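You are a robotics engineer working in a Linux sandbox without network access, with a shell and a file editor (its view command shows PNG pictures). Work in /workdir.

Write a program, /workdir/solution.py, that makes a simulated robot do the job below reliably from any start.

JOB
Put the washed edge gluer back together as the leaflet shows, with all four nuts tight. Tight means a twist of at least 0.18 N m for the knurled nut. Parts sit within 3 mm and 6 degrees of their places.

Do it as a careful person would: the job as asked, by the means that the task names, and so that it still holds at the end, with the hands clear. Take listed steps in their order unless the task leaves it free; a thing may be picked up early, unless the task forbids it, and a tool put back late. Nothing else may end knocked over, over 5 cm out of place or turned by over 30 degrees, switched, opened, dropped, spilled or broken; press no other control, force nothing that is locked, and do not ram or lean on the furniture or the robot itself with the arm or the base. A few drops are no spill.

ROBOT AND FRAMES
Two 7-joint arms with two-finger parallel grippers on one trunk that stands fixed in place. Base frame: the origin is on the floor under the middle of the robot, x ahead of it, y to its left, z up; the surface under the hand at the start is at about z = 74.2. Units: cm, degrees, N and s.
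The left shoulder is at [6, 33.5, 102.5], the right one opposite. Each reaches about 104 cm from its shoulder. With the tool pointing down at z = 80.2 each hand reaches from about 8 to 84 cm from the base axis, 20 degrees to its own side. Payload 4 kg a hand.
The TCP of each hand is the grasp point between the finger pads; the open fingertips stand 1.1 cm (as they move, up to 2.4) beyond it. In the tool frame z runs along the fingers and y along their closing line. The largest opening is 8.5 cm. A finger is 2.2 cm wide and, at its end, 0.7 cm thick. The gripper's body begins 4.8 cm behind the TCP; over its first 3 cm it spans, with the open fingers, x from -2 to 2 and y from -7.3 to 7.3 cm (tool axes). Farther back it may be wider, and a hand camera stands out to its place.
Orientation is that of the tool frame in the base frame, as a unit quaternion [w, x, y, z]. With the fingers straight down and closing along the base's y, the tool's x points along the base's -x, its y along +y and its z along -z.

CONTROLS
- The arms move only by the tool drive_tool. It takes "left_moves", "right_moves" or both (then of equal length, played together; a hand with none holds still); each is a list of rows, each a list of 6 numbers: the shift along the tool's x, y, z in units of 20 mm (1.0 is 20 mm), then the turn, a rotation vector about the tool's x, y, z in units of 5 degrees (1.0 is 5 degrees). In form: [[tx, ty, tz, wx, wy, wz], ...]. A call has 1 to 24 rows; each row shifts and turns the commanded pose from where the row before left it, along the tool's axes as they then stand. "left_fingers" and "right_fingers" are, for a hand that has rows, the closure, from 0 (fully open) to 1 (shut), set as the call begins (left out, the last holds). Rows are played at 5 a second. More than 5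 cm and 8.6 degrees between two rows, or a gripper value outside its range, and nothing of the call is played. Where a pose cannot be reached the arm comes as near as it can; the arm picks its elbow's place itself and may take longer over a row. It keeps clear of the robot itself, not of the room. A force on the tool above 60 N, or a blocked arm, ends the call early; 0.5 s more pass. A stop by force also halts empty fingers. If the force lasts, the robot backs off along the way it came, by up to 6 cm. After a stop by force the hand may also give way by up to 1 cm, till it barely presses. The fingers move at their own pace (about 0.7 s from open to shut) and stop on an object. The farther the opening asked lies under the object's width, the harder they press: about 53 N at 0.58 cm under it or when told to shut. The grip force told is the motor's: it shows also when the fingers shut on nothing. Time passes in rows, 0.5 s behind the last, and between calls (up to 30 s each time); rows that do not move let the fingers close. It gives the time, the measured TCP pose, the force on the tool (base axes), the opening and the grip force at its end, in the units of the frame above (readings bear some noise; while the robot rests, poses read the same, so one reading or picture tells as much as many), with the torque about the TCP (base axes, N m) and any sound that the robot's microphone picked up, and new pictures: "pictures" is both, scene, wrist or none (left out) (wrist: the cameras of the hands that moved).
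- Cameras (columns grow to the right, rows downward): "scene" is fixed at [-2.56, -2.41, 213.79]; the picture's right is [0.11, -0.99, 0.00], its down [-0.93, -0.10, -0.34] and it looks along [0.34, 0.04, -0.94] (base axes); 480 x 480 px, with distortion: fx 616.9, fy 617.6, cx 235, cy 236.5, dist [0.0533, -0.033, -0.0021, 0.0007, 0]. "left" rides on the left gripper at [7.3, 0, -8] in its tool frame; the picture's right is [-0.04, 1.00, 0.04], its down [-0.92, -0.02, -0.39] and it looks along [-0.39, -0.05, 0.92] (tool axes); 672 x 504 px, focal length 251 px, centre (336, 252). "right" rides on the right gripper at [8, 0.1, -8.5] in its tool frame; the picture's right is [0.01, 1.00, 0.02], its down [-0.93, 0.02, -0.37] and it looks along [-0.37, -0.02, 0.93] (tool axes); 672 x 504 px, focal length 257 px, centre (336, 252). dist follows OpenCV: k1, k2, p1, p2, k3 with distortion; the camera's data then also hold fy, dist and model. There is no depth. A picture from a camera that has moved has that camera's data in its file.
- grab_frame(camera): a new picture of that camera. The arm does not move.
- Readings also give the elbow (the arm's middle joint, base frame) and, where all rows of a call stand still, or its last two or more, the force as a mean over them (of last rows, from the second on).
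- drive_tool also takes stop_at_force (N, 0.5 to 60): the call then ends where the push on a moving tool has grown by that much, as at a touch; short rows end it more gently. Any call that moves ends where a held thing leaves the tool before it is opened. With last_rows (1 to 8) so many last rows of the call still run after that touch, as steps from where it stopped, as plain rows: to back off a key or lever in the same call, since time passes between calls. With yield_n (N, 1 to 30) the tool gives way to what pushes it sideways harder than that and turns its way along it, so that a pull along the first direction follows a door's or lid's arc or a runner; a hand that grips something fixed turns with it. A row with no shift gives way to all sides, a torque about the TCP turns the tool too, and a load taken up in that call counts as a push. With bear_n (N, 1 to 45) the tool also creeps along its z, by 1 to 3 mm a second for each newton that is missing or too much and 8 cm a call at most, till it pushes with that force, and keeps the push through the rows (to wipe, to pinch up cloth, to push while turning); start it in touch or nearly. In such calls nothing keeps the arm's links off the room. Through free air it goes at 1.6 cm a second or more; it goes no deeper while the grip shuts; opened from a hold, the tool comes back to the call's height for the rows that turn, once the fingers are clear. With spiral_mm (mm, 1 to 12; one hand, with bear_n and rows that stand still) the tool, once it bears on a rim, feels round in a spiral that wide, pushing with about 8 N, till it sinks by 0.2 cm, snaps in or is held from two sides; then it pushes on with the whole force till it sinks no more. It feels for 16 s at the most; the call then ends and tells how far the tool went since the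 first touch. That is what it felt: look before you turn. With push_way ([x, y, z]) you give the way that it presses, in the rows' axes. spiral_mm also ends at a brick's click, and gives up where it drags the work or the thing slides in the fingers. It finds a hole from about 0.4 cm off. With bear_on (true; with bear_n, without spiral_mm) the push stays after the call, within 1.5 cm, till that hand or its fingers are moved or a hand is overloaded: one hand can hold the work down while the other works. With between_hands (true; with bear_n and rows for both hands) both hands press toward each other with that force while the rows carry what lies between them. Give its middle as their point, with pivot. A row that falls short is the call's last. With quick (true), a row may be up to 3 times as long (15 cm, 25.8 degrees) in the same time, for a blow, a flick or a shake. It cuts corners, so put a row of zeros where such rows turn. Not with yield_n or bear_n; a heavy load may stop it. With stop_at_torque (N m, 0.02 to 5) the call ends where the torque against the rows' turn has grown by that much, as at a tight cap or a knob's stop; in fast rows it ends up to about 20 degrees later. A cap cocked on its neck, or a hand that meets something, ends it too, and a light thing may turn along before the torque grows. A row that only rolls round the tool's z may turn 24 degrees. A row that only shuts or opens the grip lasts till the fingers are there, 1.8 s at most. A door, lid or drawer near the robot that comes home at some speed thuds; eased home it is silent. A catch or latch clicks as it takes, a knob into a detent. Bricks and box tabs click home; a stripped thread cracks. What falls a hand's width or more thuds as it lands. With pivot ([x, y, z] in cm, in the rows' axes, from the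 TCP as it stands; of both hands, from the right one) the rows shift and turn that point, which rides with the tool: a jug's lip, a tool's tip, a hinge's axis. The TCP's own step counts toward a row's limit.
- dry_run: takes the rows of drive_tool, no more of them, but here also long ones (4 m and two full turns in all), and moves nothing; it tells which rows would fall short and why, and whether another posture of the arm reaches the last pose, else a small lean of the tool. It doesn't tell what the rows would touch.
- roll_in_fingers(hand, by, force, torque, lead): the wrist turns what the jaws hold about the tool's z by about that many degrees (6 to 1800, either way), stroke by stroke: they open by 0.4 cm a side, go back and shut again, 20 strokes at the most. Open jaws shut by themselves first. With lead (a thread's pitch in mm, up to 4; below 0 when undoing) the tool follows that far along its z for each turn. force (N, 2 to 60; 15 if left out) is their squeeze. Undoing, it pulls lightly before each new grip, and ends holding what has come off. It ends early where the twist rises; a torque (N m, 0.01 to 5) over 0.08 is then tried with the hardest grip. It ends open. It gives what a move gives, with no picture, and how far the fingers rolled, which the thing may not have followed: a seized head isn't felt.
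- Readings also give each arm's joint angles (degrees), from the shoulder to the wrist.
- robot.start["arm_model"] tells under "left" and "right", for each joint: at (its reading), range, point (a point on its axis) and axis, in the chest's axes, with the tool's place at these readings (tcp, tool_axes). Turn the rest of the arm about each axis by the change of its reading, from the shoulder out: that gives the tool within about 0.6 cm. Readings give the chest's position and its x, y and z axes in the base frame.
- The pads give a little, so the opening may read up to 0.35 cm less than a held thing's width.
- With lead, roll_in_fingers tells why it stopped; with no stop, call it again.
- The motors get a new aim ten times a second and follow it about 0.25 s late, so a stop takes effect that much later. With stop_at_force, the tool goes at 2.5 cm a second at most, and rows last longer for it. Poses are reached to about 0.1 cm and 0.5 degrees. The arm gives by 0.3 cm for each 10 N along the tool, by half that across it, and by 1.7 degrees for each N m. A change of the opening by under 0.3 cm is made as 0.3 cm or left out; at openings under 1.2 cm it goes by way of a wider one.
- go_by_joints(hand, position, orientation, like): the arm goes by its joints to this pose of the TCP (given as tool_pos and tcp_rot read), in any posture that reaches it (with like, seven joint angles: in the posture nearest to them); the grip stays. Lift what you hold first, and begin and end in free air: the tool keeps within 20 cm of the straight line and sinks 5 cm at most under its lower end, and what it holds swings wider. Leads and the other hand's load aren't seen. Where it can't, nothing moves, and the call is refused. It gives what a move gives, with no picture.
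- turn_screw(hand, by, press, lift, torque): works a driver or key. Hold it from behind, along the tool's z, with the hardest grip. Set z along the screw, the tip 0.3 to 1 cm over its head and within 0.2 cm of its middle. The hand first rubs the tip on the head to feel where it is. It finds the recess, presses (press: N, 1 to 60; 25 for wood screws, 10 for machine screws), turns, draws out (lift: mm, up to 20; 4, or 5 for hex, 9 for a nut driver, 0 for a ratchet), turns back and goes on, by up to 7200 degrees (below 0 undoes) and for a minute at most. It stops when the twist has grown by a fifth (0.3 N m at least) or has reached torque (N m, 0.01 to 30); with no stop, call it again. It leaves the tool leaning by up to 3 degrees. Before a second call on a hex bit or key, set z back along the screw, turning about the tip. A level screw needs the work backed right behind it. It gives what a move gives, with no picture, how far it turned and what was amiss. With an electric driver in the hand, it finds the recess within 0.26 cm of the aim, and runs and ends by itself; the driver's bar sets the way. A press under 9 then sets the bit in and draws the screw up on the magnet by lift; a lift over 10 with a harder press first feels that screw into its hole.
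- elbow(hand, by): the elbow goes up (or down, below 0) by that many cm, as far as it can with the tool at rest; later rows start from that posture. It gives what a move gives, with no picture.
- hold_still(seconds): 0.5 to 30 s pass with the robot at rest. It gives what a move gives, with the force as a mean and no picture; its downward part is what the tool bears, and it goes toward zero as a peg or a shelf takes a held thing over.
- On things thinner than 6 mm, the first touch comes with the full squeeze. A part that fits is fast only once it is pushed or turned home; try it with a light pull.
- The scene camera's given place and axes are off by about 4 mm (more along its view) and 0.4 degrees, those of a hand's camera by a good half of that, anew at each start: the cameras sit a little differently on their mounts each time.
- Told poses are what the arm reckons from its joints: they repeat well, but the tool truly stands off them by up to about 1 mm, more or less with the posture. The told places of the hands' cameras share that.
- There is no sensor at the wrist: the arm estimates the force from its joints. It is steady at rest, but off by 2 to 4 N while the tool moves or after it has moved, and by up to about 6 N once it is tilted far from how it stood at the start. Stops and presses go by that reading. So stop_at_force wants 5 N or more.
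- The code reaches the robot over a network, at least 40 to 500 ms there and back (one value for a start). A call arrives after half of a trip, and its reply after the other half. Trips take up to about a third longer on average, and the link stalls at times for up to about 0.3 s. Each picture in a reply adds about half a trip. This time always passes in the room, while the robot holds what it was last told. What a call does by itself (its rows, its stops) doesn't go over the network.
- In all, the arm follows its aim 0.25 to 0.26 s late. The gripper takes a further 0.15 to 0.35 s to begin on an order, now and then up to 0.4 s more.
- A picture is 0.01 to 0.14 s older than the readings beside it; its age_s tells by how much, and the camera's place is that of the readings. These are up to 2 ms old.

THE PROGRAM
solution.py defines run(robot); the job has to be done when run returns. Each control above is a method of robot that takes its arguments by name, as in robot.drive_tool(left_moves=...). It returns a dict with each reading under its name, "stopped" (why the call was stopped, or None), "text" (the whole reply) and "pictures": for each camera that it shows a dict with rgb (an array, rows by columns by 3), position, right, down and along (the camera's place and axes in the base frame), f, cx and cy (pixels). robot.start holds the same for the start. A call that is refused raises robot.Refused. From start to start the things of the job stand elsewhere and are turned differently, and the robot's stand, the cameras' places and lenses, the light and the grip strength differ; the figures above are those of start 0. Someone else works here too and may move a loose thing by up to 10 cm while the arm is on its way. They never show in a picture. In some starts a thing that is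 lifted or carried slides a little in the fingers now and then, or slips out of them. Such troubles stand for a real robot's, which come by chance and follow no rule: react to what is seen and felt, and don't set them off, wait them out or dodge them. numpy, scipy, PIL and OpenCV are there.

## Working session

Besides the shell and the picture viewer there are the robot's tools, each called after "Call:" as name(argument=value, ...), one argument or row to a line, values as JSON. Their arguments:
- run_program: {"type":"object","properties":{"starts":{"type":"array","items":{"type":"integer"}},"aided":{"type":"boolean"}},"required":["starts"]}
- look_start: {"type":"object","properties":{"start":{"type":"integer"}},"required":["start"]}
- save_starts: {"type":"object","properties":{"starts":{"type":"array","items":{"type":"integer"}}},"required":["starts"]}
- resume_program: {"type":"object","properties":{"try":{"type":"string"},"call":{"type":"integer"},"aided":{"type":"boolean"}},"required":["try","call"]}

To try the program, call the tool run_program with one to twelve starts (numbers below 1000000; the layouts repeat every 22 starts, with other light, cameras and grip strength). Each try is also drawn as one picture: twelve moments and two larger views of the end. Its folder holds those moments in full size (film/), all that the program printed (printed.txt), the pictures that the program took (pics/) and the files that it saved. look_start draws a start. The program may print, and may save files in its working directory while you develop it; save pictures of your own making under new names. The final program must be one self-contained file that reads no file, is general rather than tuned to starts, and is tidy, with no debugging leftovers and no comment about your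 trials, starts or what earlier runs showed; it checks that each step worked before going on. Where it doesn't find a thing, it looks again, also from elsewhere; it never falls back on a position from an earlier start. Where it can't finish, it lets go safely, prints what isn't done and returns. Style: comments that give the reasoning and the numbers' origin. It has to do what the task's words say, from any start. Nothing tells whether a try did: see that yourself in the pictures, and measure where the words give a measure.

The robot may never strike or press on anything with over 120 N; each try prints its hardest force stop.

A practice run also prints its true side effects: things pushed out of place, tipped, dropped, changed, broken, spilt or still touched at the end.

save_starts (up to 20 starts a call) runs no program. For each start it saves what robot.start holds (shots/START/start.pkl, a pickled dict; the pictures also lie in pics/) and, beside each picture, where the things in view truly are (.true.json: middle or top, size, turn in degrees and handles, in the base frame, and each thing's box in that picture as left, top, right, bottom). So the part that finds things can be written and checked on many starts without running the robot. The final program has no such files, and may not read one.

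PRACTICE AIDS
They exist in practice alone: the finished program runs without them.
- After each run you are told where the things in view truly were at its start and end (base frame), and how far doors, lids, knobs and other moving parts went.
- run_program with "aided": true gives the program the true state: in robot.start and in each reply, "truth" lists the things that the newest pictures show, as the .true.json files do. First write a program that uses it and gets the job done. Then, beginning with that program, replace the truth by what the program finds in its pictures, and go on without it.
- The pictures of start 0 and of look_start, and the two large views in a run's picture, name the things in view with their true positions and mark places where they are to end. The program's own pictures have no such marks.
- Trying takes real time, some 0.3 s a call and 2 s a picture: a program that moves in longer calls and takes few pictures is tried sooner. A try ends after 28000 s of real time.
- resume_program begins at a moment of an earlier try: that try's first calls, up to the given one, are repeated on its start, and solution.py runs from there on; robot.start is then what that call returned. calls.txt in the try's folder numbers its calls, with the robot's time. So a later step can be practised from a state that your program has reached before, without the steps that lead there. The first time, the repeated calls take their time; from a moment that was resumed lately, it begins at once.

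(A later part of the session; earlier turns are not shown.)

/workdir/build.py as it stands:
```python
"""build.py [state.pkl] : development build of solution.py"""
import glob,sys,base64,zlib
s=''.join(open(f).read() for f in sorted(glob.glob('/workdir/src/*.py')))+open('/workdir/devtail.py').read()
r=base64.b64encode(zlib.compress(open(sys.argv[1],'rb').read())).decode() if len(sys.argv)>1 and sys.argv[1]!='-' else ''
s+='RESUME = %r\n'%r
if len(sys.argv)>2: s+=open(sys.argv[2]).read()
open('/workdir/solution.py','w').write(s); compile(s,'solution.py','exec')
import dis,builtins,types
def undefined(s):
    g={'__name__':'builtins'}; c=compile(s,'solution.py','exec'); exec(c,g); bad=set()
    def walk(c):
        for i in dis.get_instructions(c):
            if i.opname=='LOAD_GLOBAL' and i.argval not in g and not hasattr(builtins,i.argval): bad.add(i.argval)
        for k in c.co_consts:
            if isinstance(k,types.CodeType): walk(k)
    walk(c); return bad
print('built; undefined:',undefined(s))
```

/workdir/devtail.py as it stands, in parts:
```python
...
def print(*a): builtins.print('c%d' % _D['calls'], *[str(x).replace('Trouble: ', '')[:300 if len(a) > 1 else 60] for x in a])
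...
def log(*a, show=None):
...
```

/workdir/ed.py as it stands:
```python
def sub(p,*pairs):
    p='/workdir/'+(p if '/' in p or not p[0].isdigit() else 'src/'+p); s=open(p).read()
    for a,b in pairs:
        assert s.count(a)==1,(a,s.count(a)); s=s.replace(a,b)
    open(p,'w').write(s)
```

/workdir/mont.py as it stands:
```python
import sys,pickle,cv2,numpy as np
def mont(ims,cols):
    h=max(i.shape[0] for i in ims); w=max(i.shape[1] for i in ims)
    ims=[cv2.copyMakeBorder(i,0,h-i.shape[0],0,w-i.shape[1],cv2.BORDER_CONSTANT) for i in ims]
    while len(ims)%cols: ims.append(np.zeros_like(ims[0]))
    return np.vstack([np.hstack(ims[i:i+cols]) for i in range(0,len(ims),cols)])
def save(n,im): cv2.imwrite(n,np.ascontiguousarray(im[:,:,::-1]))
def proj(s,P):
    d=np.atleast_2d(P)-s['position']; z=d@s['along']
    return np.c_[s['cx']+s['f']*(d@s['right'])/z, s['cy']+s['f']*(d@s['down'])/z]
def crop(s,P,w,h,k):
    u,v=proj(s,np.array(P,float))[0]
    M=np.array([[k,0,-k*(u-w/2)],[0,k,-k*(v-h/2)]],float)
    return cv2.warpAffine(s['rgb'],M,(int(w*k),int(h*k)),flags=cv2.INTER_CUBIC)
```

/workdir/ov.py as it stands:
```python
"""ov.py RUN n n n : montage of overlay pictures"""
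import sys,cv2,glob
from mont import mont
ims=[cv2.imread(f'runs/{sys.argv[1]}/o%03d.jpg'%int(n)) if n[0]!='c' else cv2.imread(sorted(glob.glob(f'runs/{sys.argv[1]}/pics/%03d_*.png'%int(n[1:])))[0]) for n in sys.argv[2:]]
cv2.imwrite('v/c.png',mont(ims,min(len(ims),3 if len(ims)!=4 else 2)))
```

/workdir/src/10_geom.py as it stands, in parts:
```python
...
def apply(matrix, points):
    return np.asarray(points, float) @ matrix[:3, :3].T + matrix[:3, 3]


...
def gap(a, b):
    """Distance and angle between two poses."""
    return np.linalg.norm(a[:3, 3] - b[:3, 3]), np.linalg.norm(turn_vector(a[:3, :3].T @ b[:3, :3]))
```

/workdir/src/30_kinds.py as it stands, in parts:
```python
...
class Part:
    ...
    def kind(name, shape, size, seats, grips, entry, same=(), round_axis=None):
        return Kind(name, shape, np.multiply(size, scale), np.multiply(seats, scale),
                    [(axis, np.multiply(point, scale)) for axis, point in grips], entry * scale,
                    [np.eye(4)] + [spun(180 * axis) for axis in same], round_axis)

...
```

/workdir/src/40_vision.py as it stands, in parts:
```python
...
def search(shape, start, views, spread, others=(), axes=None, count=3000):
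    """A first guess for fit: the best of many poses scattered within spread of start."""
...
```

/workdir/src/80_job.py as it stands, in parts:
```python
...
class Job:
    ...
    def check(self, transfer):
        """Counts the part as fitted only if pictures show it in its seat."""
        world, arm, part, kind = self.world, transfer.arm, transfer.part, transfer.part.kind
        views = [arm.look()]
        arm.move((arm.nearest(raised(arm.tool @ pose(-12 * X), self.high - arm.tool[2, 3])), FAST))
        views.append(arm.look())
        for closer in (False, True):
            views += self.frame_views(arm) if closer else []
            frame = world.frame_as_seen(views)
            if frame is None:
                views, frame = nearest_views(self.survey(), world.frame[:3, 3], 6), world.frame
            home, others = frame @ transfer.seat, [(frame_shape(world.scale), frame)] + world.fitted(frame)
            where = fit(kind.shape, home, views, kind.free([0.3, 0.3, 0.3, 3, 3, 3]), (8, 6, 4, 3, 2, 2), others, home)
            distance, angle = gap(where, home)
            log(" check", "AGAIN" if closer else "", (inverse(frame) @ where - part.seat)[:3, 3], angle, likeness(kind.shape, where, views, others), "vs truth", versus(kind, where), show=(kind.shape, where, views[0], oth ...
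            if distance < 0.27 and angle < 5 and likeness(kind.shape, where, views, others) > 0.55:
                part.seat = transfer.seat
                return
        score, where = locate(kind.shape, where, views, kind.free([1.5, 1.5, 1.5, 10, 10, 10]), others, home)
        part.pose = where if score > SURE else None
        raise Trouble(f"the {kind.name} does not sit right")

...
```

Call:
run_program(
  starts=[16,17,18,19,20,21,5,14,15,11],
  aided=true,
)

```text
start 16: the program ran to its end; ended at 182 s after 64 calls; force stops 0; side effects: none; picture: runs/021_start16/film.png
truly, at the start (base frame, cm): gluer frame middle [52.3, -3.0, 79.8], turned -97.0 degrees; glue pan middle [38.1, 10.9, 76.1], turned 173.0 degrees; glue roller middle [61.2, 19.1, 77.3], turned -120.0 degrees; pressure roller middle [34.1, 25.0, 76.0], turned 159.0 degrees; bearing block middle [31.9, 1.3, 76.5], turned 39.0 degrees; bearing cap middle [60.1, -36.2, 75.4], turned 141.0 degrees; bearing block middle [57.5, -21.6, 76.5], turned -45.0 degrees; bearing cap middle [42.6, -34.3, 75.4], turned 129.0 degrees; glue wiper middle [32.9, 20.1, 75.5], turned -10.0 degrees; feed table middle [38.3, -48.5, 75.1], turned -13.0 degrees; delivery table middle [44.5, -17.9, 75.1], turned -140.0 degrees; side guide middle [45.7, 15.9, 75.6], turned -67.0 degrees; knurled nut middle [65.4, -5.8, 75.3], turned 84.0 degrees; knurled nut middle [45.7, -28.7, 75.3], turned -75.0 degrees; knurled nut middle [34.1, -16.4, 75.3], turned -61.0 degrees; knurled nut middle [33.6, -27.3, 75.3], turned 156.0 degrees
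truly, at the end (base frame, cm): gluer frame middle [52.3, -3.0, 79.8], turned -97.0 degrees; glue pan middle [52.3, -3.0, 77.5], turned -97.0 degrees; glue roller middle [61.2, 19.1, 77.3], turned -120.0 degrees; pressure roller middle [34.1, 25.0, 76.0], turned 159.0 degrees; bearing block middle [31.9, 1.3, 76.5], turned 39.0 degrees; bearing cap middle [60.1, -36.2, 75.4], turned 141.0 degrees; bearing block middle [57.5, -21.6, 76.5], turned -45.0 degrees; bearing cap middle [42.6, -34.3, 75.4], turned 129.0 degrees; glue wiper middle [32.9, 20.1, 75.5], turned -10.0 degrees; feed table middle [38.3, -48.5, 75.1], turned -13.0 degrees; delivery table middle [44.5, -17.9, 75.1], turned -140.0 degrees; side guide middle [45.7, 15.9, 75.6], turned -67.0 degrees; knurled nut middle [65.4, -5.8, 75.3], turned 84.0 degrees; knurled nut middle [45.7, -28.7, 75.3], turned -75.0 degrees; knurled nut middle [34.1, -16.4, 75.3], turned -61.0 degrees; knurled nut middle [33.6, -27.3, 75.3], turned 156.0 degrees
c64 Not done: still to be fitted are glue pan, glue roller, glue
c64                 ~~~~~~~~~~~~~~~~~~~~~~~^~~~~~~~~~~
TypeError

start 17: the program ran to its end; ended at 188 s after 64 calls; force stops 0; side effects: none; picture: runs/021_start17/film.png
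truly, at the start (base frame, cm): gluer frame middle [50.4, -1.5, 80.0], turned -86.0 degrees; glue pan middle [37.0, 13.7, 76.2], turned 60.0 degrees; glue roller middle [49.7, 32.7, 77.0], turned -101.0 degrees; pressure roller middle [68.4, 26.6, 76.1], turned -33.0 degrees; bearing block middle [53.7, -14.2, 76.5], turned -120.0 degrees; bearing cap middle [61.9, -23.3, 75.4], turned 38.0 degrees; bearing block middle [46.9, -35.4, 76.5], turned 114.0 degrees; bearing cap middle [61.5, -33.6, 75.4], turned 5.0 degrees; glue wiper middle [35.5, -3.4, 75.5], turned -102.0 degrees; feed table middle [43.6, -19.2, 75.1], turned 84.0 degrees; delivery table middle [31.8, -40.3, 75.1], turned -104.0 degrees; side guide middle [35.0, -15.3, 75.6], turned -3.0 degrees; knurled nut middle [43.5, 12.0, 75.3], turned -25.0 degrees; knurled nut middle [72.3, -33.7, 75.3], turned 80.0 degrees; knurled nut middle [37.2, 31.4, 75.3], turned -137.0 degrees; knurled nut middle [55.1, -21.8, 75.3], turned -65.0 degrees
truly, at the end (base frame, cm): gluer frame middle [50.4, -1.5, 80.0], turned -86.0 degrees; glue pan middle [50.5, -1.5, 77.6], turned -86.0 degrees; glue roller middle [49.7, 32.7, 77.0], turned -101.0 degrees; pressure roller middle [68.4, 26.6, 76.1], turned -33.0 degrees; bearing block middle [53.7, -14.2, 76.5], turned -120.0 degrees; bearing cap middle [61.9, -23.3, 75.4], turned 38.0 degrees; bearing block middle [46.9, -35.4, 76.5], turned 114.0 degrees; bearing cap middle [61.5, -33.6, 75.4], turned 5.0 degrees; glue wiper middle [35.5, -3.4, 75.5], turned -102.0 degrees; feed table middle [43.6, -19.2, 75.1], turned 84.0 degrees; delivery table middle [31.8, -40.3, 75.1], turned -104.0 degrees; side guide middle [35.0, -15.3, 75.6], turned -3.0 degrees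; knurled nut middle [43.5, 12.0, 75.3], turned -25.0 degrees; knurled nut middle [72.3, -33.7, 75.3], turned 80.0 degrees; knurled nut middle [37.2, 31.4, 75.3], turned -137.0 degrees; knurled nut middle [55.1, -21.8, 75.3], turned -65.0 degrees
c64 Not done: still to be fitted are glue pan, glue roller, glue
c64                 ~~~~~~~~~~~~~~~~~~~~~~~^~~~~~~~~~~
TypeError

start 18: the program ran to its end; ended at 179 s after 64 calls; force stops 0; side effects: none; picture: runs/021_start18/film.png
truly, at the start (base frame, cm): gluer frame middle [63.9, 1.4, 78.7], turned -72.0 degrees; glue pan middle [44.4, 0.0, 74.9], turned -84.0 degrees; glue roller middle [44.1, 16.7, 75.7], turned 177.0 degrees; pressure roller middle [51.8, 36.8, 74.8], turned -55.0 degrees; bearing block middle [42.8, -15.1, 75.2], turned -75.0 degrees; bearing cap middle [48.3, 25.0, 74.1], turned 80.0 degrees; bearing block middle [67.5, -28.4, 75.2], turned -80.0 degrees; bearing cap middle [62.6, -34.7, 74.1], turned -99.0 degrees; glue wiper middle [75.9, -25.3, 74.2], turned 112.0 degrees; feed table middle [47.3, -38.9, 73.8], turned 151.0 degrees; delivery table middle [48.4, -24.7, 73.8], turned -86.0 degrees; side guide middle [61.0, -39.1, 74.3], turned 94.0 degrees; knurled nut middle [71.0, -17.8, 74.0], turned 38.0 degrees; knurled nut middle [42.1, 33.7, 74.0], turned 144.0 degrees; knurled nut middle [60.3, -24.2, 74.0], turned 79.0 degrees; knurled nut middle [65.4, -18.4, 74.0], turned 97.0 degrees
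truly, at the end (base frame, cm): gluer frame middle [63.9, 1.4, 78.7], turned -72.0 degrees; glue pan middle [64.0, 1.4, 76.2], turned -72.0 degrees; glue roller middle [44.1, 16.7, 75.7], turned 177.0 degrees; pressure roller middle [51.8, 36.8, 74.8], turned -55.0 degrees; bearing block middle [42.8, -15.1, 75.2], turned -75.0 degrees; bearing cap middle [48.3, 25.0, 74.1], turned 80.0 degrees; bearing block middle [67.5, -28.4, 75.2], turned -80.0 degrees; bearing cap middle [62.6, -34.7, 74.1], turned -99.0 degrees; glue wiper middle [75.9, -25.3, 74.2], turned 112.0 degrees; feed table middle [47.3, -38.9, 73.8], turned 151.0 degrees; delivery table middle [48.4, -24.7, 73.8], turned -86.0 degrees; side guide middle [61.0, -39.1, 74.3], turned 94.0 degrees; knurled nut middle [71.0, -17.8, 74.0], turned 38.0 degrees; knurled nut middle [42.1, 33.7, 74.0], turned 144.0 degrees; knurled nut middle [60.3, -24.2, 74.0], turned 79.0 degrees; knurled nut middle [65.4, -18.4, 74.0], turned 97.0 degrees
truly, parts that move: small blank side panel turns from 180 (shut) to 0 (open) degrees: -0 at the start, -0 to -0 on the way, -0 at the end
c64 Not done: still to be fitted are glue pan, glue roller, glue
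c64                 ~~~~~~~~~~~~~~~~~~~~~~~^~~~~~~~~~~
TypeError

start 19: the program ran to its end; ended at 195 s after 64 calls; force stops 0; side effects: none; picture: runs/021_start19/film.png
truly, at the start (base frame, cm): gluer frame middle [58.7, 11.9, 78.2], turned -109.0 degrees; glue pan middle [37.0, 26.6, 74.4], turned -97.0 degrees; glue roller middle [62.7, 34.8, 76.2], turned -87.0 degrees; pressure roller middle [48.0, 31.6, 74.4], turned 87.0 degrees; bearing block middle [53.6, -3.3, 74.8], turned 104.0 degrees; bearing cap middle [35.8, 45.9, 73.7], turned 63.0 degrees; bearing block middle [60.4, -31.0, 74.8], turned -94.0 degrees; bearing cap middle [40.1, 5.8, 73.7], turned -170.0 degrees; glue wiper middle [59.9, -11.5, 73.8], turned -141.0 degrees; feed table middle [43.8, -15.8, 73.4], turned 109.0 degrees; delivery table middle [40.1, 18.0, 73.4], turned -67.0 degrees; side guide middle [50.8, -10.4, 73.9], turned -3.0 degrees; knurled nut middle [52.7, -18.2, 73.6], turned 35.0 degrees; knurled nut middle [71.6, -7.0, 73.6], turned -138.0 degrees; knurled nut middle [44.4, -24.9, 73.6], turned -10.0 degrees; knurled nut middle [43.0, 29.9, 73.6], turned 147.0 degrees
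truly, at the end (base frame, cm): gluer frame middle [58.7, 11.9, 78.2], turned -109.0 degrees; glue pan middle [58.7, 11.9, 75.8], turned -109.0 degrees; glue roller middle [62.7, 34.8, 76.2], turned -87.0 degrees; pressure roller middle [48.0, 31.6, 74.4], turned 87.0 degrees; bearing block middle [53.6, -3.3, 74.8], turned 104.0 degrees; bearing cap middle [35.8, 45.9, 73.7], turned 63.0 degrees; bearing block middle [60.4, -31.0, 74.8], turned -94.0 degrees; bearing cap middle [40.1, 5.8, 73.7], turned -170.0 degrees; glue wiper middle [59.9, -11.5, 73.8], turned -141.0 degrees; feed table middle [43.8, -15.8, 73.4], turned 109.0 degrees; delivery table middle [40.1, 18.0, 73.4], turned -67.0 degrees; side guide middle [50.8, -10.4, 73.9], turned -3.0 degrees; knurled nut middle [52.7, -18.2, 73.6], turned 35.0 degrees; knurled nut middle [71.6, -7.0, 73.6], turned -138.0 degrees; knurled nut middle [44.4, -24.9, 73.6], turned -10.0 degrees; knurled nut middle [43.0, 29.9, 73.6], turned 147.0 degrees
c64 Not done: still to be fitted are glue pan, glue roller, glue
c64                 ~~~~~~~~~~~~~~~~~~~~~~~^~~~~~~~~~~
TypeError

start 20: the program ran to its end; ended at 176 s after 64 calls; force stops 0; side effects: none; picture: runs/021_start20/film.png
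truly, at the start (base frame, cm): gluer frame middle [50.0, 5.7, 78.7], turned -90.0 degrees; glue pan middle [37.2, 23.6, 75.1], turned 109.0 degrees; glue roller middle [45.8, 41.9, 75.8], turned 168.0 degrees; pressure roller middle [49.8, 24.5, 75.0], turned -50.0 degrees; bearing block middle [64.7, -8.0, 75.4], turned -72.0 degrees; bearing cap middle [38.7, -19.1, 74.3], turned 56.0 degrees; bearing block middle [61.5, -30.0, 75.4], turned 71.0 degrees; bearing cap middle [69.7, -26.4, 74.3], turned -138.0 degrees; glue wiper middle [69.8, 0.2, 74.4], turned 73.0 degrees; feed table middle [38.2, -9.1, 74.0], turned -106.0 degrees; delivery table middle [49.2, -9.2, 74.0], turned -176.0 degrees; side guide middle [47.6, -21.7, 74.5], turned -82.0 degrees; knurled nut middle [59.3, -15.2, 74.2], turned 102.0 degrees; knurled nut middle [32.2, 34.1, 74.2], turned -2.0 degrees; knurled nut middle [53.6, -29.9, 74.2], turned -63.0 degrees; knurled nut middle [33.4, -0.6, 74.2], turned 43.0 degrees
truly, at the end (base frame, cm): gluer frame middle [50.0, 5.7, 78.7], turned -90.0 degrees; glue pan middle [50.0, 5.7, 76.4], turned 91.0 degrees; glue roller middle [45.8, 41.9, 75.8], turned 168.0 degrees; pressure roller middle [49.8, 24.5, 75.0], turned -50.0 degrees; bearing block middle [64.7, -8.0, 75.4], turned -72.0 degrees; bearing cap middle [38.7, -19.1, 74.3], turned 56.0 degrees; bearing block middle [61.5, -30.0, 75.4], turned 71.0 degrees; bearing cap middle [69.7, -26.4, 74.3], turned -138.0 degrees; glue wiper middle [69.8, 0.2, 74.4], turned 73.0 degrees; feed table middle [38.2, -9.1, 74.0], turned -106.0 degrees; delivery table middle [49.2, -9.2, 74.0], turned -176.0 degrees; side guide middle [47.6, -21.7, 74.5], turned -82.0 degrees; knurled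 nut middle [59.3, -15.2, 74.2], turned 102.0 degrees; knurled nut middle [32.2, 34.1, 74.2], turned -2.0 degrees; knurled nut middle [53.6, -29.9, 74.2], turned -63.0 degrees; knurled nut middle [33.4, -0.6, 74.2], turned 43.0 degrees
c64 Not done: still to be fitted are glue pan, glue roller, glue
c64                 ~~~~~~~~~~~~~~~~~~~~~~~^~~~~~~~~~~
TypeError

start 21: the program ran to its end; ended at 173 s after 64 calls; force stops 0; side effects: none; picture: runs/021_start21/film.png
truly, at the start (base frame, cm): gluer frame middle [55.6, 5.4, 78.2], turned -70.0 degrees; glue pan middle [34.0, 32.2, 74.4], turned -49.0 degrees; glue roller middle [47.0, 34.1, 75.2], turned 167.0 degrees; pressure roller middle [62.5, 25.5, 76.2], turned -71.0 degrees; bearing block middle [34.9, -23.1, 74.8], turned -45.0 degrees; bearing cap middle [50.6, -29.7, 73.7], turned -79.0 degrees; bearing block middle [72.3, -30.6, 74.8], turned -136.0 degrees; bearing cap middle [41.5, -6.4, 73.7], turned 164.0 degrees; glue wiper middle [44.1, 24.6, 73.8], turned -67.0 degrees; feed table middle [39.8, -32.8, 73.4], turned 103.0 degrees; delivery table middle [46.7, -15.9, 73.4], turned -140.0 degrees; side guide middle [57.7, -35.8, 73.9], turned -24.0 degrees; knurled nut middle [66.1, -16.7, 73.6], turned -106.0 degrees; knurled nut middle [42.1, 13.0, 73.6], turned -24.0 degrees; knurled nut middle [67.0, -22.3, 73.6], turned 67.0 degrees; knurled nut middle [33.8, 13.4, 73.6], turned 156.0 degrees
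truly, at the end (base frame, cm): gluer frame middle [55.6, 5.4, 78.2], turned -70.0 degrees; glue pan middle [55.6, 5.4, 75.8], turned -69.0 degrees; glue roller middle [47.0, 34.1, 75.2], turned 167.0 degrees; pressure roller middle [62.5, 25.5, 76.2], turned -71.0 degrees; bearing block middle [34.9, -23.1, 74.8], turned -45.0 degrees; bearing cap middle [50.6, -29.7, 73.7], turned -79.0 degrees; bearing block middle [72.3, -30.6, 74.8], turned -136.0 degrees; bearing cap middle [41.5, -6.4, 73.7], turned 164.0 degrees; glue wiper middle [44.1, 24.6, 73.8], turned -67.0 degrees; feed table middle [39.8, -32.8, 73.4], turned 103.0 degrees; delivery table middle [46.7, -15.9, 73.4], turned -140.0 degrees; side guide middle [57.7, -35.8, 73.9], turned -24.0 degrees; knurled nut middle [66.1, -16.7, 73.6], turned -106.0 degrees; knurled nut middle [42.1, 13.0, 73.6], turned -24.0 degrees; knurled nut middle [67.0, -22.3, 73.6], turned 67.0 degrees; knurled nut middle [33.8, 13.4, 73.6], turned 156.0 degrees
truly, parts that move: small blank side panel turns from 180 (shut) to 0 (open) degrees: -0 at the start, -0 to -0 on the way, -0 at the end
c64 Not done: still to be fitted are glue pan, glue roller, glue
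c64                 ~~~~~~~~~~~~~~~~~~~~~~~^~~~~~~~~~~
TypeError

start 5: the program ran to its end; ended at 260 s after 95 calls; force stops 0; side effects: none; picture: runs/021_start5/film.png
truly, at the start (base frame, cm): gluer frame middle [56.9, 3.4, 79.3], turned -83.0 degrees; glue pan middle [38.4, -5.9, 75.7], turned 83.0 degrees; glue roller middle [40.3, 43.5, 76.4], turned -170.0 degrees; pressure roller middle [69.0, 32.0, 75.6], turned 87.0 degrees; bearing block middle [70.7, -11.8, 76.0], turned 6.0 degrees; bearing cap middle [69.1, -28.3, 74.9], turned 44.0 degrees; bearing block middle [70.1, -18.4, 76.0], turned 96.0 degrees; bearing cap middle [61.4, 37.1, 74.9], turned -108.0 degrees; glue wiper middle [38.5, 20.1, 75.0], turned 176.0 degrees; feed table middle [64.2, -37.2, 74.6], turned -146.0 degrees; delivery table middle [59.6, -11.2, 74.6], turned 98.0 degrees; side guide middle [48.6, -28.7, 75.1], turned 70.0 degrees; knurled nut middle [36.2, 13.1, 74.8], turned 120.0 degrees; knurled nut middle [53.7, 15.4, 74.8], turned 121.0 degrees; knurled nut middle [36.5, 5.5, 74.8], turned -27.0 degrees; knurled nut middle [42.5, -18.9, 74.8], turned -100.0 degrees
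truly, at the end (base frame, cm): gluer frame middle [56.9, 3.4, 79.3], turned -83.0 degrees; glue pan middle [56.9, 3.3, 77.0], turned 97.0 degrees; glue roller middle [40.3, 43.5, 76.4], turned -170.0 degrees; pressure roller middle [69.0, 32.0, 75.6], turned 87.0 degrees; bearing block middle [70.7, -11.8, 76.0], turned 6.0 degrees; bearing cap middle [69.1, -28.3, 74.9], turned 44.0 degrees; bearing block middle [70.1, -18.4, 76.0], turned 96.0 degrees; bearing cap middle [61.4, 37.1, 74.9], turned -108.0 degrees; glue wiper middle [38.5, 20.1, 75.0], turned 176.0 degrees; feed table middle [64.2, -37.2, 74.6], turned -146.0 degrees; delivery table middle [59.6, -11.2, 74.6], turned 98.0 degrees; side guide middle [48.6, -28.7, 75.1], turned 70.0 degrees; knurled nut middle [36.2, 13.1, 74.8], turned 120.0 degrees; knurled nut middle [53.7, 15.4, 74.8], turned 121.0 degrees; knurled nut middle [36.5, 5.5, 74.8], turned -27.0 degrees; knurled nut middle [42.5, -18.9, 74.8], turned -100.0 degrees
c53 stopped (right hand): the held thing left the tool; the comm
c95 Not done: still to be fitted are glue pan, glue roller, glue
c95                 ~~~~~~~~~~~~~~~~~~~~~~~^~~~~~~~~~~
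TypeError

start 14: the program ran to its end; ended at 204 s after 64 calls; force stops 0; side effects: none; picture: runs/021_start14/film.png
truly, at the start (base frame, cm): gluer frame middle [61.2, -4.9, 78.2], turned -85.0 degrees; glue pan middle [57.0, 19.5, 74.6], turned 103.0 degrees; glue roller middle [65.5, 22.4, 76.3], turned -102.0 degrees; pressure roller middle [48.5, 33.6, 74.5], turned -33.0 degrees; bearing block middle [55.2, -32.6, 74.9], turned 134.0 degrees; bearing cap middle [44.9, -32.5, 73.9], turned 162.0 degrees; bearing block middle [62.0, -46.5, 74.9], turned 44.0 degrees; bearing cap middle [38.7, -1.0, 73.9], turned 162.0 degrees; glue wiper middle [58.2, 8.8, 73.9], turned 161.0 degrees; feed table middle [40.9, -16.4, 73.6], turned 133.0 degrees; delivery table middle [37.3, -34.0, 73.6], turned -93.0 degrees; side guide middle [50.8, -16.3, 74.0], turned 87.0 degrees; knurled nut middle [65.4, -21.4, 73.8], turned 168.0 degrees; knurled nut middle [70.8, -15.4, 73.8], turned -21.0 degrees; knurled nut middle [47.1, -8.0, 73.8], turned -15.0 degrees; knurled nut middle [37.9, -26.6, 73.8], turned -69.0 degrees
truly, at the end (base frame, cm): gluer frame middle [61.2, -4.9, 78.2], turned -85.0 degrees; glue pan middle [61.3, -4.9, 75.9], turned 95.0 degrees; glue roller middle [65.5, 22.4, 76.3], turned -102.0 degrees; pressure roller middle [48.5, 33.6, 74.5], turned -33.0 degrees; bearing block middle [55.2, -32.6, 74.9], turned 134.0 degrees; bearing cap middle [44.9, -32.5, 73.9], turned 162.0 degrees; bearing cap middle [38.7, -1.0, 73.9], turned 162.0 degrees; glue wiper middle [58.2, 8.8, 73.9], turned 161.0 degrees; feed table middle [40.9, -16.4, 73.6], turned 133.0 degrees; delivery table middle [37.3, -34.0, 73.6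], turned -93.0 degrees; side guide middle [50.8, -16.3, 74.0], turned 87.0 degrees; knurled nut middle [70.8, -15.4, 73.8], turned -21.0 degrees; knurled nut middle [47.1, -8.0, 73.8], turned -15.0 degrees; knurled nut middle [37.9, -26.6, 73.8], turned -69.0 degrees; small blank side panel middle [57.2, 45.4, 77.1], turned to -0.0 degrees (shut 180.0, open 0.0); glue applicator middle [66.3, 36.4, 80.5], turned -95.0 degrees
truly, parts that move: small blank side panel turns from 180 (shut) to 0 (open) degrees: -0 at the start, -0 to -0 on the way, -0 at the end
c64 Not done: still to be fitted are glue pan, glue roller, glue
c64                 ~~~~~~~~~~~~~~~~~~~~~~~^~~~~~~~~~~
TypeError

start 15: the program ran to its end; ended at 180 s after 64 calls; force stops 0; side effects: none; picture: runs/021_start15/film.png
truly, at the start (base frame, cm): gluer frame middle [57.6, 8.4, 78.1], turned -92.0 degrees; glue pan middle [35.2, 20.0, 74.4], turned -176.0 degrees; glue roller middle [38.5, 31.6, 75.2], turned -13.0 degrees; pressure roller middle [60.2, 27.4, 76.1], turned -89.0 degrees; bearing block middle [36.7, 6.4, 74.7], turned 96.0 degrees; bearing cap middle [57.9, -27.9, 73.7], turned -34.0 degrees; bearing block middle [58.8, -13.3, 74.7], turned -51.0 degrees; bearing cap middle [40.8, 13.8, 73.7], turned -85.0 degrees; glue wiper middle [72.9, -9.6, 73.8], turned -61.0 degrees; feed table middle [36.6, -6.2, 73.4], turned -91.0 degrees; delivery table middle [43.7, -18.8, 73.4], turned -158.0 degrees; side guide middle [66.5, 24.4, 73.9], turned -160.0 degrees; knurled nut middle [47.6, -8.7, 73.6], turned -105.0 degrees; knurled nut middle [40.0, -34.4, 73.6], turned 4.0 degrees; knurled nut middle [65.7, -8.1, 73.6], turned 68.0 degrees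; knurled nut middle [76.6, -28.1, 73.6], turned 179.0 degrees
truly, at the end (base frame, cm): gluer frame middle [57.6, 8.4, 78.1], turned -92.0 degrees; glue pan middle [57.6, 8.4, 75.7], turned 88.0 degrees; glue roller middle [38.5, 31.6, 75.2], turned -13.0 degrees; pressure roller middle [60.2, 27.4, 76.1], turned -89.0 degrees; bearing block middle [36.7, 6.4, 74.7], turned 96.0 degrees; bearing cap middle [57.9, -27.9, 73.7], turned -34.0 degrees; bearing block middle [58.8, -13.3, 74.7], turned -51.0 degrees; bearing cap middle [40.8, 13.8, 73.7], turned -85.0 degrees; glue wiper middle [72.9, -9.6, 73.8], turned -61.0 degrees; feed table middle [36.6, -6.2, 73.4], turned -91.0 degrees; delivery table middle [43.7, -18.8, 73.4], turned -158.0 degrees; side guide middle [66.5, 24.4, 73.9], turned -160.0 degrees; knurled nut middle [47.6, -8.7, 73.6], turned -105.0 degrees; knurled nut middle [40.0, -34.4, 73.6], turned 4.0 degrees; knurled nut middle [65.7, -8.1, 73.6], turned 68.0 degrees; knurled nut middle [76.6, -28.1, 73.6], turned 179.0 degrees
c64 Not done: still to be fitted are glue pan, glue roller, glue
c64                 ~~~~~~~~~~~~~~~~~~~~~~~^~~~~~~~~~~
TypeError

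start 11: the program ran to its end; ended at 179 s after 63 calls; force stops 0; side effects: none; picture: runs/021_start11/film.png
truly, at the start (base frame, cm): gluer frame middle [44.0, 5.2, 79.2], turned 153.0 degrees; glue pan middle [31.5, 14.0, 75.4], turned -126.0 degrees; glue roller middle [32.0, 32.9, 76.2], turned 150.0 degrees; pressure roller middle [64.7, 26.7, 75.3], turned -15.0 degrees; bearing block middle [60.8, 8.7, 75.7], turned 41.0 degrees; bearing cap middle [30.8, -23.9, 74.6], turned -166.0 degrees; bearing block middle [50.0, -25.3, 75.7], turned 21.0 degrees; bearing cap middle [39.8, -28.1, 74.6], turned -96.0 degrees; glue wiper middle [24.7, 15.2, 74.7], turned -108.0 degrees; feed table middle [44.4, -18.9, 74.3], turned -17.0 degrees; delivery table middle [47.7, -41.6, 74.3], turned -5.0 degrees; side guide middle [55.5, -30.5, 74.8], turned -64.0 degrees; knurled nut middle [60.6, -5.7, 74.5], turned -158.0 degrees; knurled nut middle [30.6, -11.2, 74.5], turned 2.0 degrees; knurled nut middle [28.6, -2.2, 74.5], turned 103.0 degrees; knurled nut middle [52.3, -16.7, 74.5], turned 69.0 degrees
truly, at the end (base frame, cm): gluer frame middle [44.0, 5.2, 79.2], turned 153.0 degrees; glue pan middle [44.1, 5.2, 76.7], turned 153.0 degrees; glue roller middle [32.0, 32.9, 76.2], turned 150.0 degrees; pressure roller middle [64.7, 26.7, 75.3], turned -15.0 degrees; bearing block middle [60.8, 8.7, 75.7], turned 41.0 degrees; bearing cap middle [30.8, -23.9, 74.6], turned -166.0 degrees; bearing block middle [50.0, -25.3, 75.7], turned 21.0 degrees; bearing cap middle [39.8, -28.1, 74.6], turned -96.0 degrees; glue wiper middle [24.7, 15.2, 74.7], turned -108.0 degrees; feed table middle [44.4, -18.9, 74.3], turned -17.0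 degrees; delivery table middle [47.7, -41.6, 74.3], turned -5.0 degrees; side guide middle [55.5, -30.5, 74.8], turned -64.0 degrees; knurled nut middle [60.6, -5.7, 74.5], turned -158.0 degrees; knurled nut middle [30.6, -11.2, 74.5], turned 2.0 degrees; knurled nut middle [28.6, -2.2, 74.5], turned 103.0 degrees; knurled nut middle [52.3, -16.7, 74.5], turned 69.0 degrees
c63 Not done: still to be fitted are glue pan, glue roller, glue
c63                 ~~~~~~~~~~~~~~~~~~~~~~~^~~~~~~~~~~
TypeError
```

```bash
cd /workdir && tail -12 runs/021_start16/log.txt | cut -c1-200; python -m pylint --version 2>&1 | head -1; python -m pyflakes --version 2>&1 | head -1;  python -m mypy --version 2>&1 | head -1
```

```text
  File "solution.py", line 1571, in persist
    if step():
       ~~~~^^
  File "solution.py", line 1563, in fit_part
    self.check(transfer)
    ~~~~~~~~~~^^^^^^^^^^
  File "solution.py", line 1538, in check
    log(" check", "AGAIN" if closer else "", (inverse(frame) @ where - part.seat)[:3, 3], angle, likeness(kind.shape, where, views, others), "vs truth", versus(kind, where), show=(kind.shape, where, v
                                              ~~~~~~~~~~~~~~~~~~~~~~~^~~~~~~~~~~
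TypeError: unsupported operand type(s) for -: 'float' and 'NoneType'

c64 182s end, real 293 s
python3.13: No module named pylint
python3.13: No module named pyflakes
python3.13: No module named mypy
```

```bash
cd /workdir && sed -i 's/where - part.seat)/where - transfer.seat)/' src/80_job.py && sed -n '/c5[0-9] /,/c9[0-9] /p' runs/021_start5/log.txt | cut -c1-170; cat > x3.py <<'EOF'
_as=Job.assemble
def _as2(self):
    self.world.parts=self.world.parts[:3]; _as(self)
Job.assemble=_as2
EOF
ls runs/021_start14/*.pkl; python build.py runs/021_start14/state_42.pkl x3.py
```

```text
c50 152s  held kept [-0.01 0.02 -0.00] 0.43 [0.85 0.80 0.68] like 0.85 w 0.01 vs truth [-0.00 -0.08 -0.04] #2
c51 156s  lifted [0.70 2.10 1.40]
c53 161s    ! go_by_joints stopped (right hand): the held thing left the tool; the commanded pose is now the measured one heard: thud
c53 161s TROUBLE stopped (right hand): the held thing left the tool; the commanded pose is now the measured one
c54 162s --- checkpoint, real 282 s
c61 176s found glue pan 0.96 <[56.88 3.41 76.95] yaw 97.7 tilt 0.0> vs truth [-0.02 0.01 -0.05]
c73 214s  way_round [131 131 716 716]
c73 214s inspect glue pan 0.94 <[56.86 3.42 76.98] yaw -82.3 tilt 0.3> vs truth [-0.04 0.02 -0.02] #3
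c73 214s plan glue pan 7.21 left <[-1.49 -0.00 1.75] yaw 180.0 tilt 180.0> 
c78 224s take glue pan left moved [0.02 0.09] like 0.85 vs truth [-0.05 0.03 -0.02] #4
c80 229s  down [0.02 0.05 -0.03]
c81 232s  width 5.43 5.42 62.00
c82 232s  held kept [-0.00 0.01 -0.05] 0.32 [0.68 0.63 0.62] like 0.62 w 0.01 vs truth [-0.06 0.03 0.03] #5
c83 236s  lifted [1.10 -1.40 -0.20]
c87 241s  held kept [0.00 0.00 -0.02] 0.45 [0.59 0.46 0.45] like 0.67 w 0.01 vs truth [-0.08 0.00 -0.05] yaw 97 tilt 1 #6
c87 241s  frame [-0.02 0.01 0.00] 0.04 0.83 #7
c89 249s  seated [0.03 -0.01 0.08] [-1.70 -0.90 4.40]
c94 256s  frame [0.01 0.02 -0.01] 0.01 0.74 #8
runs/021_start14/end.pkl
runs/021_start14/state_42.pkl
runs/021_start14/views.pkl
built; undefined: set()
```

Call:
resume_program(
  try="021_start14",
  call=42,
  aided=true,
)

```text
start 14: the program ran to its end; ended at 407 s after 92 calls; force stops 0; side effects: none; picture: runs/022_start14/film.png
truly, at the start (base frame, cm): gluer frame middle [61.2, -4.9, 78.2], turned -85.0 degrees; glue pan middle [57.0, 19.5, 74.6], turned 103.0 degrees; glue roller middle [65.5, 22.4, 76.3], turned -102.0 degrees; pressure roller middle [48.5, 33.6, 74.5], turned -33.0 degrees; bearing block middle [55.2, -32.6, 74.9], turned 134.0 degrees; bearing cap middle [44.9, -32.5, 73.9], turned 162.0 degrees; bearing block middle [62.0, -46.5, 74.9], turned 44.0 degrees; bearing cap middle [38.7, -1.0, 73.9], turned 162.0 degrees; glue wiper middle [58.2, 8.8, 73.9], turned 161.0 degrees; feed table middle [40.9, -16.4, 73.6], turned 133.0 degrees; delivery table middle [37.3, -34.0, 73.6], turned -93.0 degrees; side guide middle [50.8, -16.3, 74.0], turned 87.0 degrees; knurled nut middle [65.4, -21.4, 73.8], turned 168.0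 degrees; knurled nut middle [70.8, -15.4, 73.8], turned -21.0 degrees; knurled nut middle [47.1, -8.0, 73.8], turned -15.0 degrees; knurled nut middle [37.9, -26.6, 73.8], turned -69.0 degrees
truly, at the end (base frame, cm): gluer frame middle [61.2, -4.9, 78.2], turned -85.0 degrees; glue pan middle [61.2, -4.9, 75.9], turned 95.0 degrees; glue roller middle [61.3, -5.6, 77.9], turned -85.0 degrees; pressure roller middle [48.5, 33.6, 74.5], turned -33.0 degrees; bearing block middle [55.2, -32.6, 74.9], turned 134.0 degrees; bearing cap middle [44.9, -32.5, 73.9], turned 162.0 degrees; bearing cap middle [38.7, -1.0, 73.9], turned 162.0 degrees; glue wiper middle [64.1, -4.7, 78.2], turned -85.0 degrees; feed table middle [40.9, -16.4, 73.6], turned 133.0 degrees; delivery table middle [37.3, -34.0, 73.6], turned -93.0 degrees; side guide middle [50.8, -16.3, 74.0], turned 87.0 degrees; knurled nut middle [47.1, -8.0, 73.8], turned -15.0 degrees; knurled nut middle [37.9, -26.6, 73.8], turned -69.0 degrees; small blank side panel middle [57.2, 45.4, 77.1], turned to -0.0 degrees (shut 180.0, open 0.0); glue applicator middle [66.3, 36.4, 80.5], turned -95.0 degrees; small blank middle [58.6, 55.3, 77.1], turned -95.0 degrees
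truly, parts that move: small blank side panel turns from 180 (shut) to 0 (open) degrees: -0 at the start, -0 to -0 on the way, -0 at the end
c111 the glue wiper does not sit right
c134 The gluer is put together and its four nuts are tight.
```

```bash
cd /workdir && sed -n '/plan glue wiper/,$p' runs/022_start14/log.txt | cut -c1-190; python ov.py 022_start14 15 16 18 20 21 24
```

```text
c83 247s plan glue wiper 83.35 right <[-3.78 0.00 2.63] yaw 0.0 tilt 180.0> 
c88 266s take glue wiper right moved [0.10 0.35] like 0.96 vs truth [0.01 0.05 0.11] yaw 161 tilt 0 #13
c88 266s  way_round [128 45]
c90 272s  down [0.04 0.04 -0.02]
c91 275s  width 0.92 0.89 66.60
c92 275s  held kept [-0.02 0.08 0.06] 0.26 [0.89 0.84 0.57] like 0.94 w 0.03 vs truth [-0.04 0.04 -0.06] yaw 161 tilt 0 #14
c93 280s  lifted [-0.10 1.20 0.90]
c97 298s  held kept [-0.02 0.09 0.05] 0.24 [0.89 0.68 0.75] like 0.94 w 0.03 vs truth [-0.02 -0.07 0.03] yaw -85 tilt 0 #15
c97 298s  frame [0.06 0.00 0.02] 0.07 0.76 #16
c99 306s  seated [0.01 0.01 0.00] [0.10 0.90 4.00]
c104 314s  frame [0.00 -0.01 0.01] 0.02 0.69 #17
c104 314s  check  [-0.00 0.10 0.10] 6.69 0.88 vs truth [0.03 -0.04 0.07] yaw -85 tilt 0 #18
c111 344s  frame [-0.01 0.00 0.01] 0.00 0.70 #19
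c111 344s  check AGAIN [-0.04 0.09 0.08] 6.24 0.90 vs truth [0.01 -0.00 0.06] yaw -85 tilt 0 #20
c111 344s TROUBLE the glue wiper does not sit right
c112 347s --- checkpoint, real 159 s
c112 347s plan glue wiper 111.90 left <[-3.78 0.00 2.63] yaw 0.0 tilt 180.0> 
c117 365s take glue wiper left moved [0.06 0.02] like 0.93 vs truth [-0.05 -0.01 0.06] yaw -85 tilt 0 #21
c117 365s  way_round [112 52]
c119 371s  down [-0.10 -0.02 -0.04]
c120 373s  width 0.92 0.89 66.80
c121 373s  held kept [-0.01 0.09 -0.08] 0.37 [0.59 0.54 0.56] like 0.74 w 0.03 vs truth [-0.07 -0.01 0.13] yaw -85 tilt 4 #22
c122 379s  lifted [0.80 0.40 0.00]
c126 384s  held kept [0.00 0.06 -0.13] 0.30 [0.90 0.85 0.71] like 0.95 w 0.03 vs truth [-0.01 -0.05 0.13] yaw -85 tilt 2 #23
c126 384s  frame [-0.04 0.01 0.01] 0.05 0.85 #24
c128 393s  seated [0.10 -0.06 0.19] [0.90 0.20 6.60]
c133 402s  frame [-0.02 -0.01 -0.01] 0.00 0.74 #25
c133 402s  check  [0.04 0.02 0.05] 0.51 0.96 vs truth [-0.01 -0.08 0.03] yaw -85 tilt 4 #26
c134 407s end, real 194 s
```

View /workdir/v/c.png

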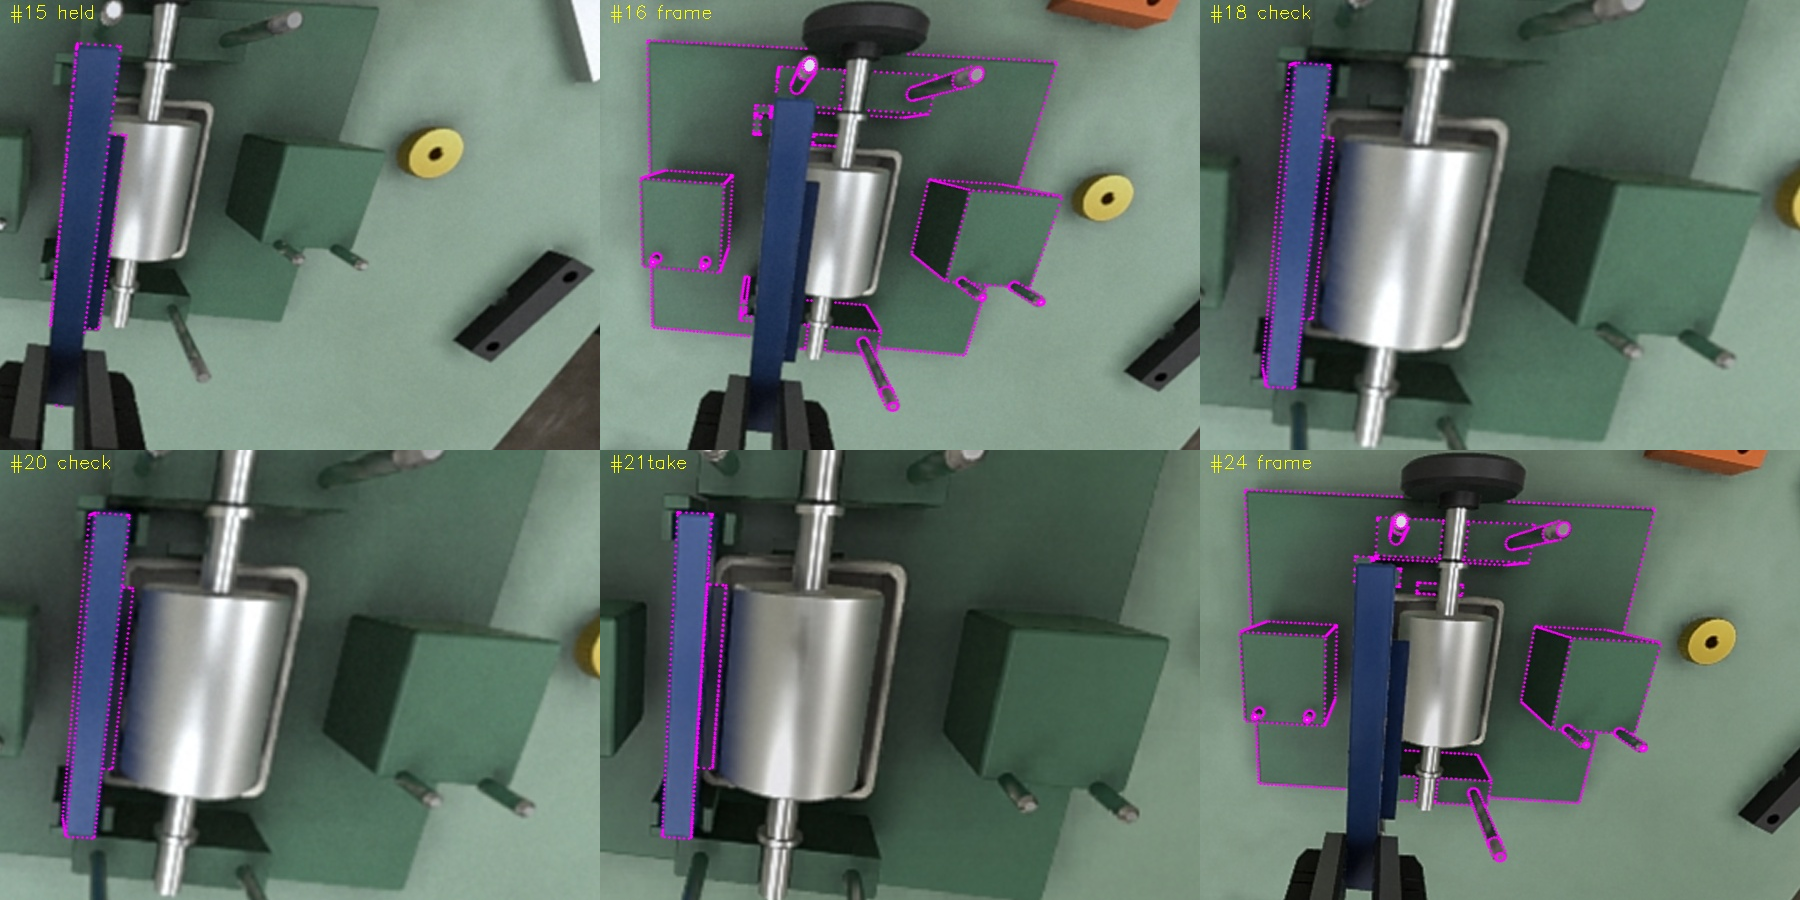

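```bash
cd /workdir && python - <<'EOF'
from ed import sub
sub('80_job.py',
('''            distance, angle = gap(where, home)
''','''            # A slim part's turn about its length is hard to see, so the corners stand in for the angle.
            corners = np.linalg.norm(apply(where - home, kind.shape.points), axis=1).max()
'''),
("[:3, 3], angle, likeness","[:3, 3], corners, likeness"),
("if distance < 0.27 and angle < 5 and","if gap(where, home)[0] < 0.27 and corners < 0.5 and"))
import re,glob,numpy as np,collections
D=collections.defaultdict(list)
for f in glob.glob('runs/015_*/log.txt'):
    for l in open(f):
        if ' plan ' in l: k=' '.join(l.split()[3:5])
        m=re.search(r' check  \[(.*?)\] (\S+) (\S+)',l)
        if m: D[k].append((np.linalg.norm(list(map(float,m[1].split()))),float(m[2]),float(m[3])))
for k,v in D.items(): v=np.array(v); print(k,len(v),np.sort(v[:,0])[-3:].round(2),np.sort(v[:,1])[-3:],np.sort(v[:,2])[:3])
EOF
python build.py
```

```text
glue pan 10 [0.12 0.13 0.26] [0.89 1.03 4.17] [0.94 0.94 0.95]
glue roller 10 [0.08 0.1  0.12] [0.69 0.73 0.97] [0.79 0.8  0.8 ]
glue wiper 9 [0.19 0.21 0.45] [2.53 3.39 3.63] [0.86 0.92 0.94]
bearing block 16 [0.09 0.1  0.12] [0.86 0.88 1.48] [0.89 0.9  0.9 ]
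pressure roller 8 [0.1  0.13 0.13] [0.72 1.11 1.2 ] [0.89 0.89 0.89]
bearing cap 16 [0.18 0.19 0.22] [4.29 5.36 7.52] [0.81 0.84 0.85]
knurled nut 32 [0.13 0.16 0.2 ] [2.23 2.56 2.74] [0.86 0.9  0.9 ]
delivery table 8 [0.1  0.13 0.17] [0.47 0.51 0.7 ] [0.91 0.95 0.95]
feed table 7 [0.09 0.11 0.19] [0.59 1.5  1.67] [0.87 0.91 0.96]
side guide 7 [0.14 0.15 0.24] [0.49 0.56 3.23] [0.94 0.94 0.95]
built; undefined: set()
```

```bash
cd /workdir && ls runs/015_start6 | grep -v "^o[0-9]\|state_" ; ls runs/015_start6/film | head -20; cat tr.py; python - <<'EOF'
import re,glob,numpy as np
for f in glob.glob('runs/015_*/log.txt'):
    for l in open(f):
        if ' plan ' in l: k=' '.join(l.split()[3:5])
        m=re.search(r' check  \[(.*?)\] (\S+) (\S+)',l)
        if m and (np.linalg.norm(list(map(float,m[1].split())))>.17 or float(m[2])>3): print(f[9:17],k,l.strip()[:110])
EOF
```

```text
calls.txt
end.pkl
film
film.png
log.txt
pics
printed.txt
solution.py
views.pkl
00_0s.png
01_44s.png
02_90s.png
03_164s.png
04_247s.png
05_348s.png
06_484s.png
07_746s.png
08_1097s.png
09_1375s.png
10_1661s.png
11_1905s.png
import json,glob,pickle,numpy as np
def truth(i):
    out={}
    for c in ['scene','left','right']:
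        for t in json.load(open(f'shots/{i}/pics/000_{c}.true.json'))['things']:
            out[(t['name'],tuple(t['centre']))]=t
    return list(out.values())
start6/l glue wiper c103 271s  check  [-0.03 0.04 -0.20] 1.52 0.94 vs truth [0.01 0.07 -0.26] yaw -110 tilt 0 #18
start8/l glue wiper c103 265s  check  [-0.05 -0.04 -0.01] 3.39 0.96 vs truth [-0.03 0.06 -0.01] yaw -69 tilt 0 #18
start8/l knurled nut c334 1431s  check  [0.08 0.07 0.17] 1.30 0.92 vs truth [0.01 -0.01 -0.03] #69
start8/l side guide c426 1848s  check  [-0.11 -0.04 0.09] 3.23 0.96 vs truth [-0.05 0.03 0.02] #93
start13/ glue wiper c104 269s  check  [-0.01 0.04 0.11] 3.63 0.96 vs truth [0.02 -0.06 0.04] yaw -101 tilt 2 #18
start13/ feed table c411 1836s  check  [-0.03 0.06 0.18] 1.67 0.87 vs truth [0.03 -0.07 0.18] yaw -101 tilt 0 #87
start15/ glue wiper c104 256s  check  [-0.28 0.00 -0.35] 2.53 0.86 vs truth [-0.02 1.20 -0.72] yaw -90 tilt 7 #18
start15/ bearing cap c333 808s  check  [-0.05 -0.04 0.17] 7.52 0.84 vs truth [0.05 0.08 0.10] #65
start15/ bearing cap c363 889s  check  [0.04 0.04 0.18] 5.36 0.88 vs truth [-0.04 -0.13 0.13] #73
start7/l glue pan c63 176s  check  [0.13 -0.05 0.22] 4.17 0.94 vs truth [0.15 0.07 0.20] #6
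start7/l side guide c711 2475s  check  [0.02 -0.09 0.22] 0.12 0.94 vs truth [-0.02 -0.05 0.02] #117
start9/l bearing cap c190 489s  check  [0.01 -0.04 0.00] 4.00 0.91 vs truth [0.06 0.00 0.04] #42
start3/l glue wiper c104 250s  check  [0.01 0.02 -0.19] 2.15 0.96 vs truth [-0.02 -0.07 -0.24] yaw -100 tilt 0 #18
start3/l bearing cap c209 482s  check  [-0.01 0.01 0.22] 4.29 0.85 vs truth [0.03 0.02 0.11] #48
```

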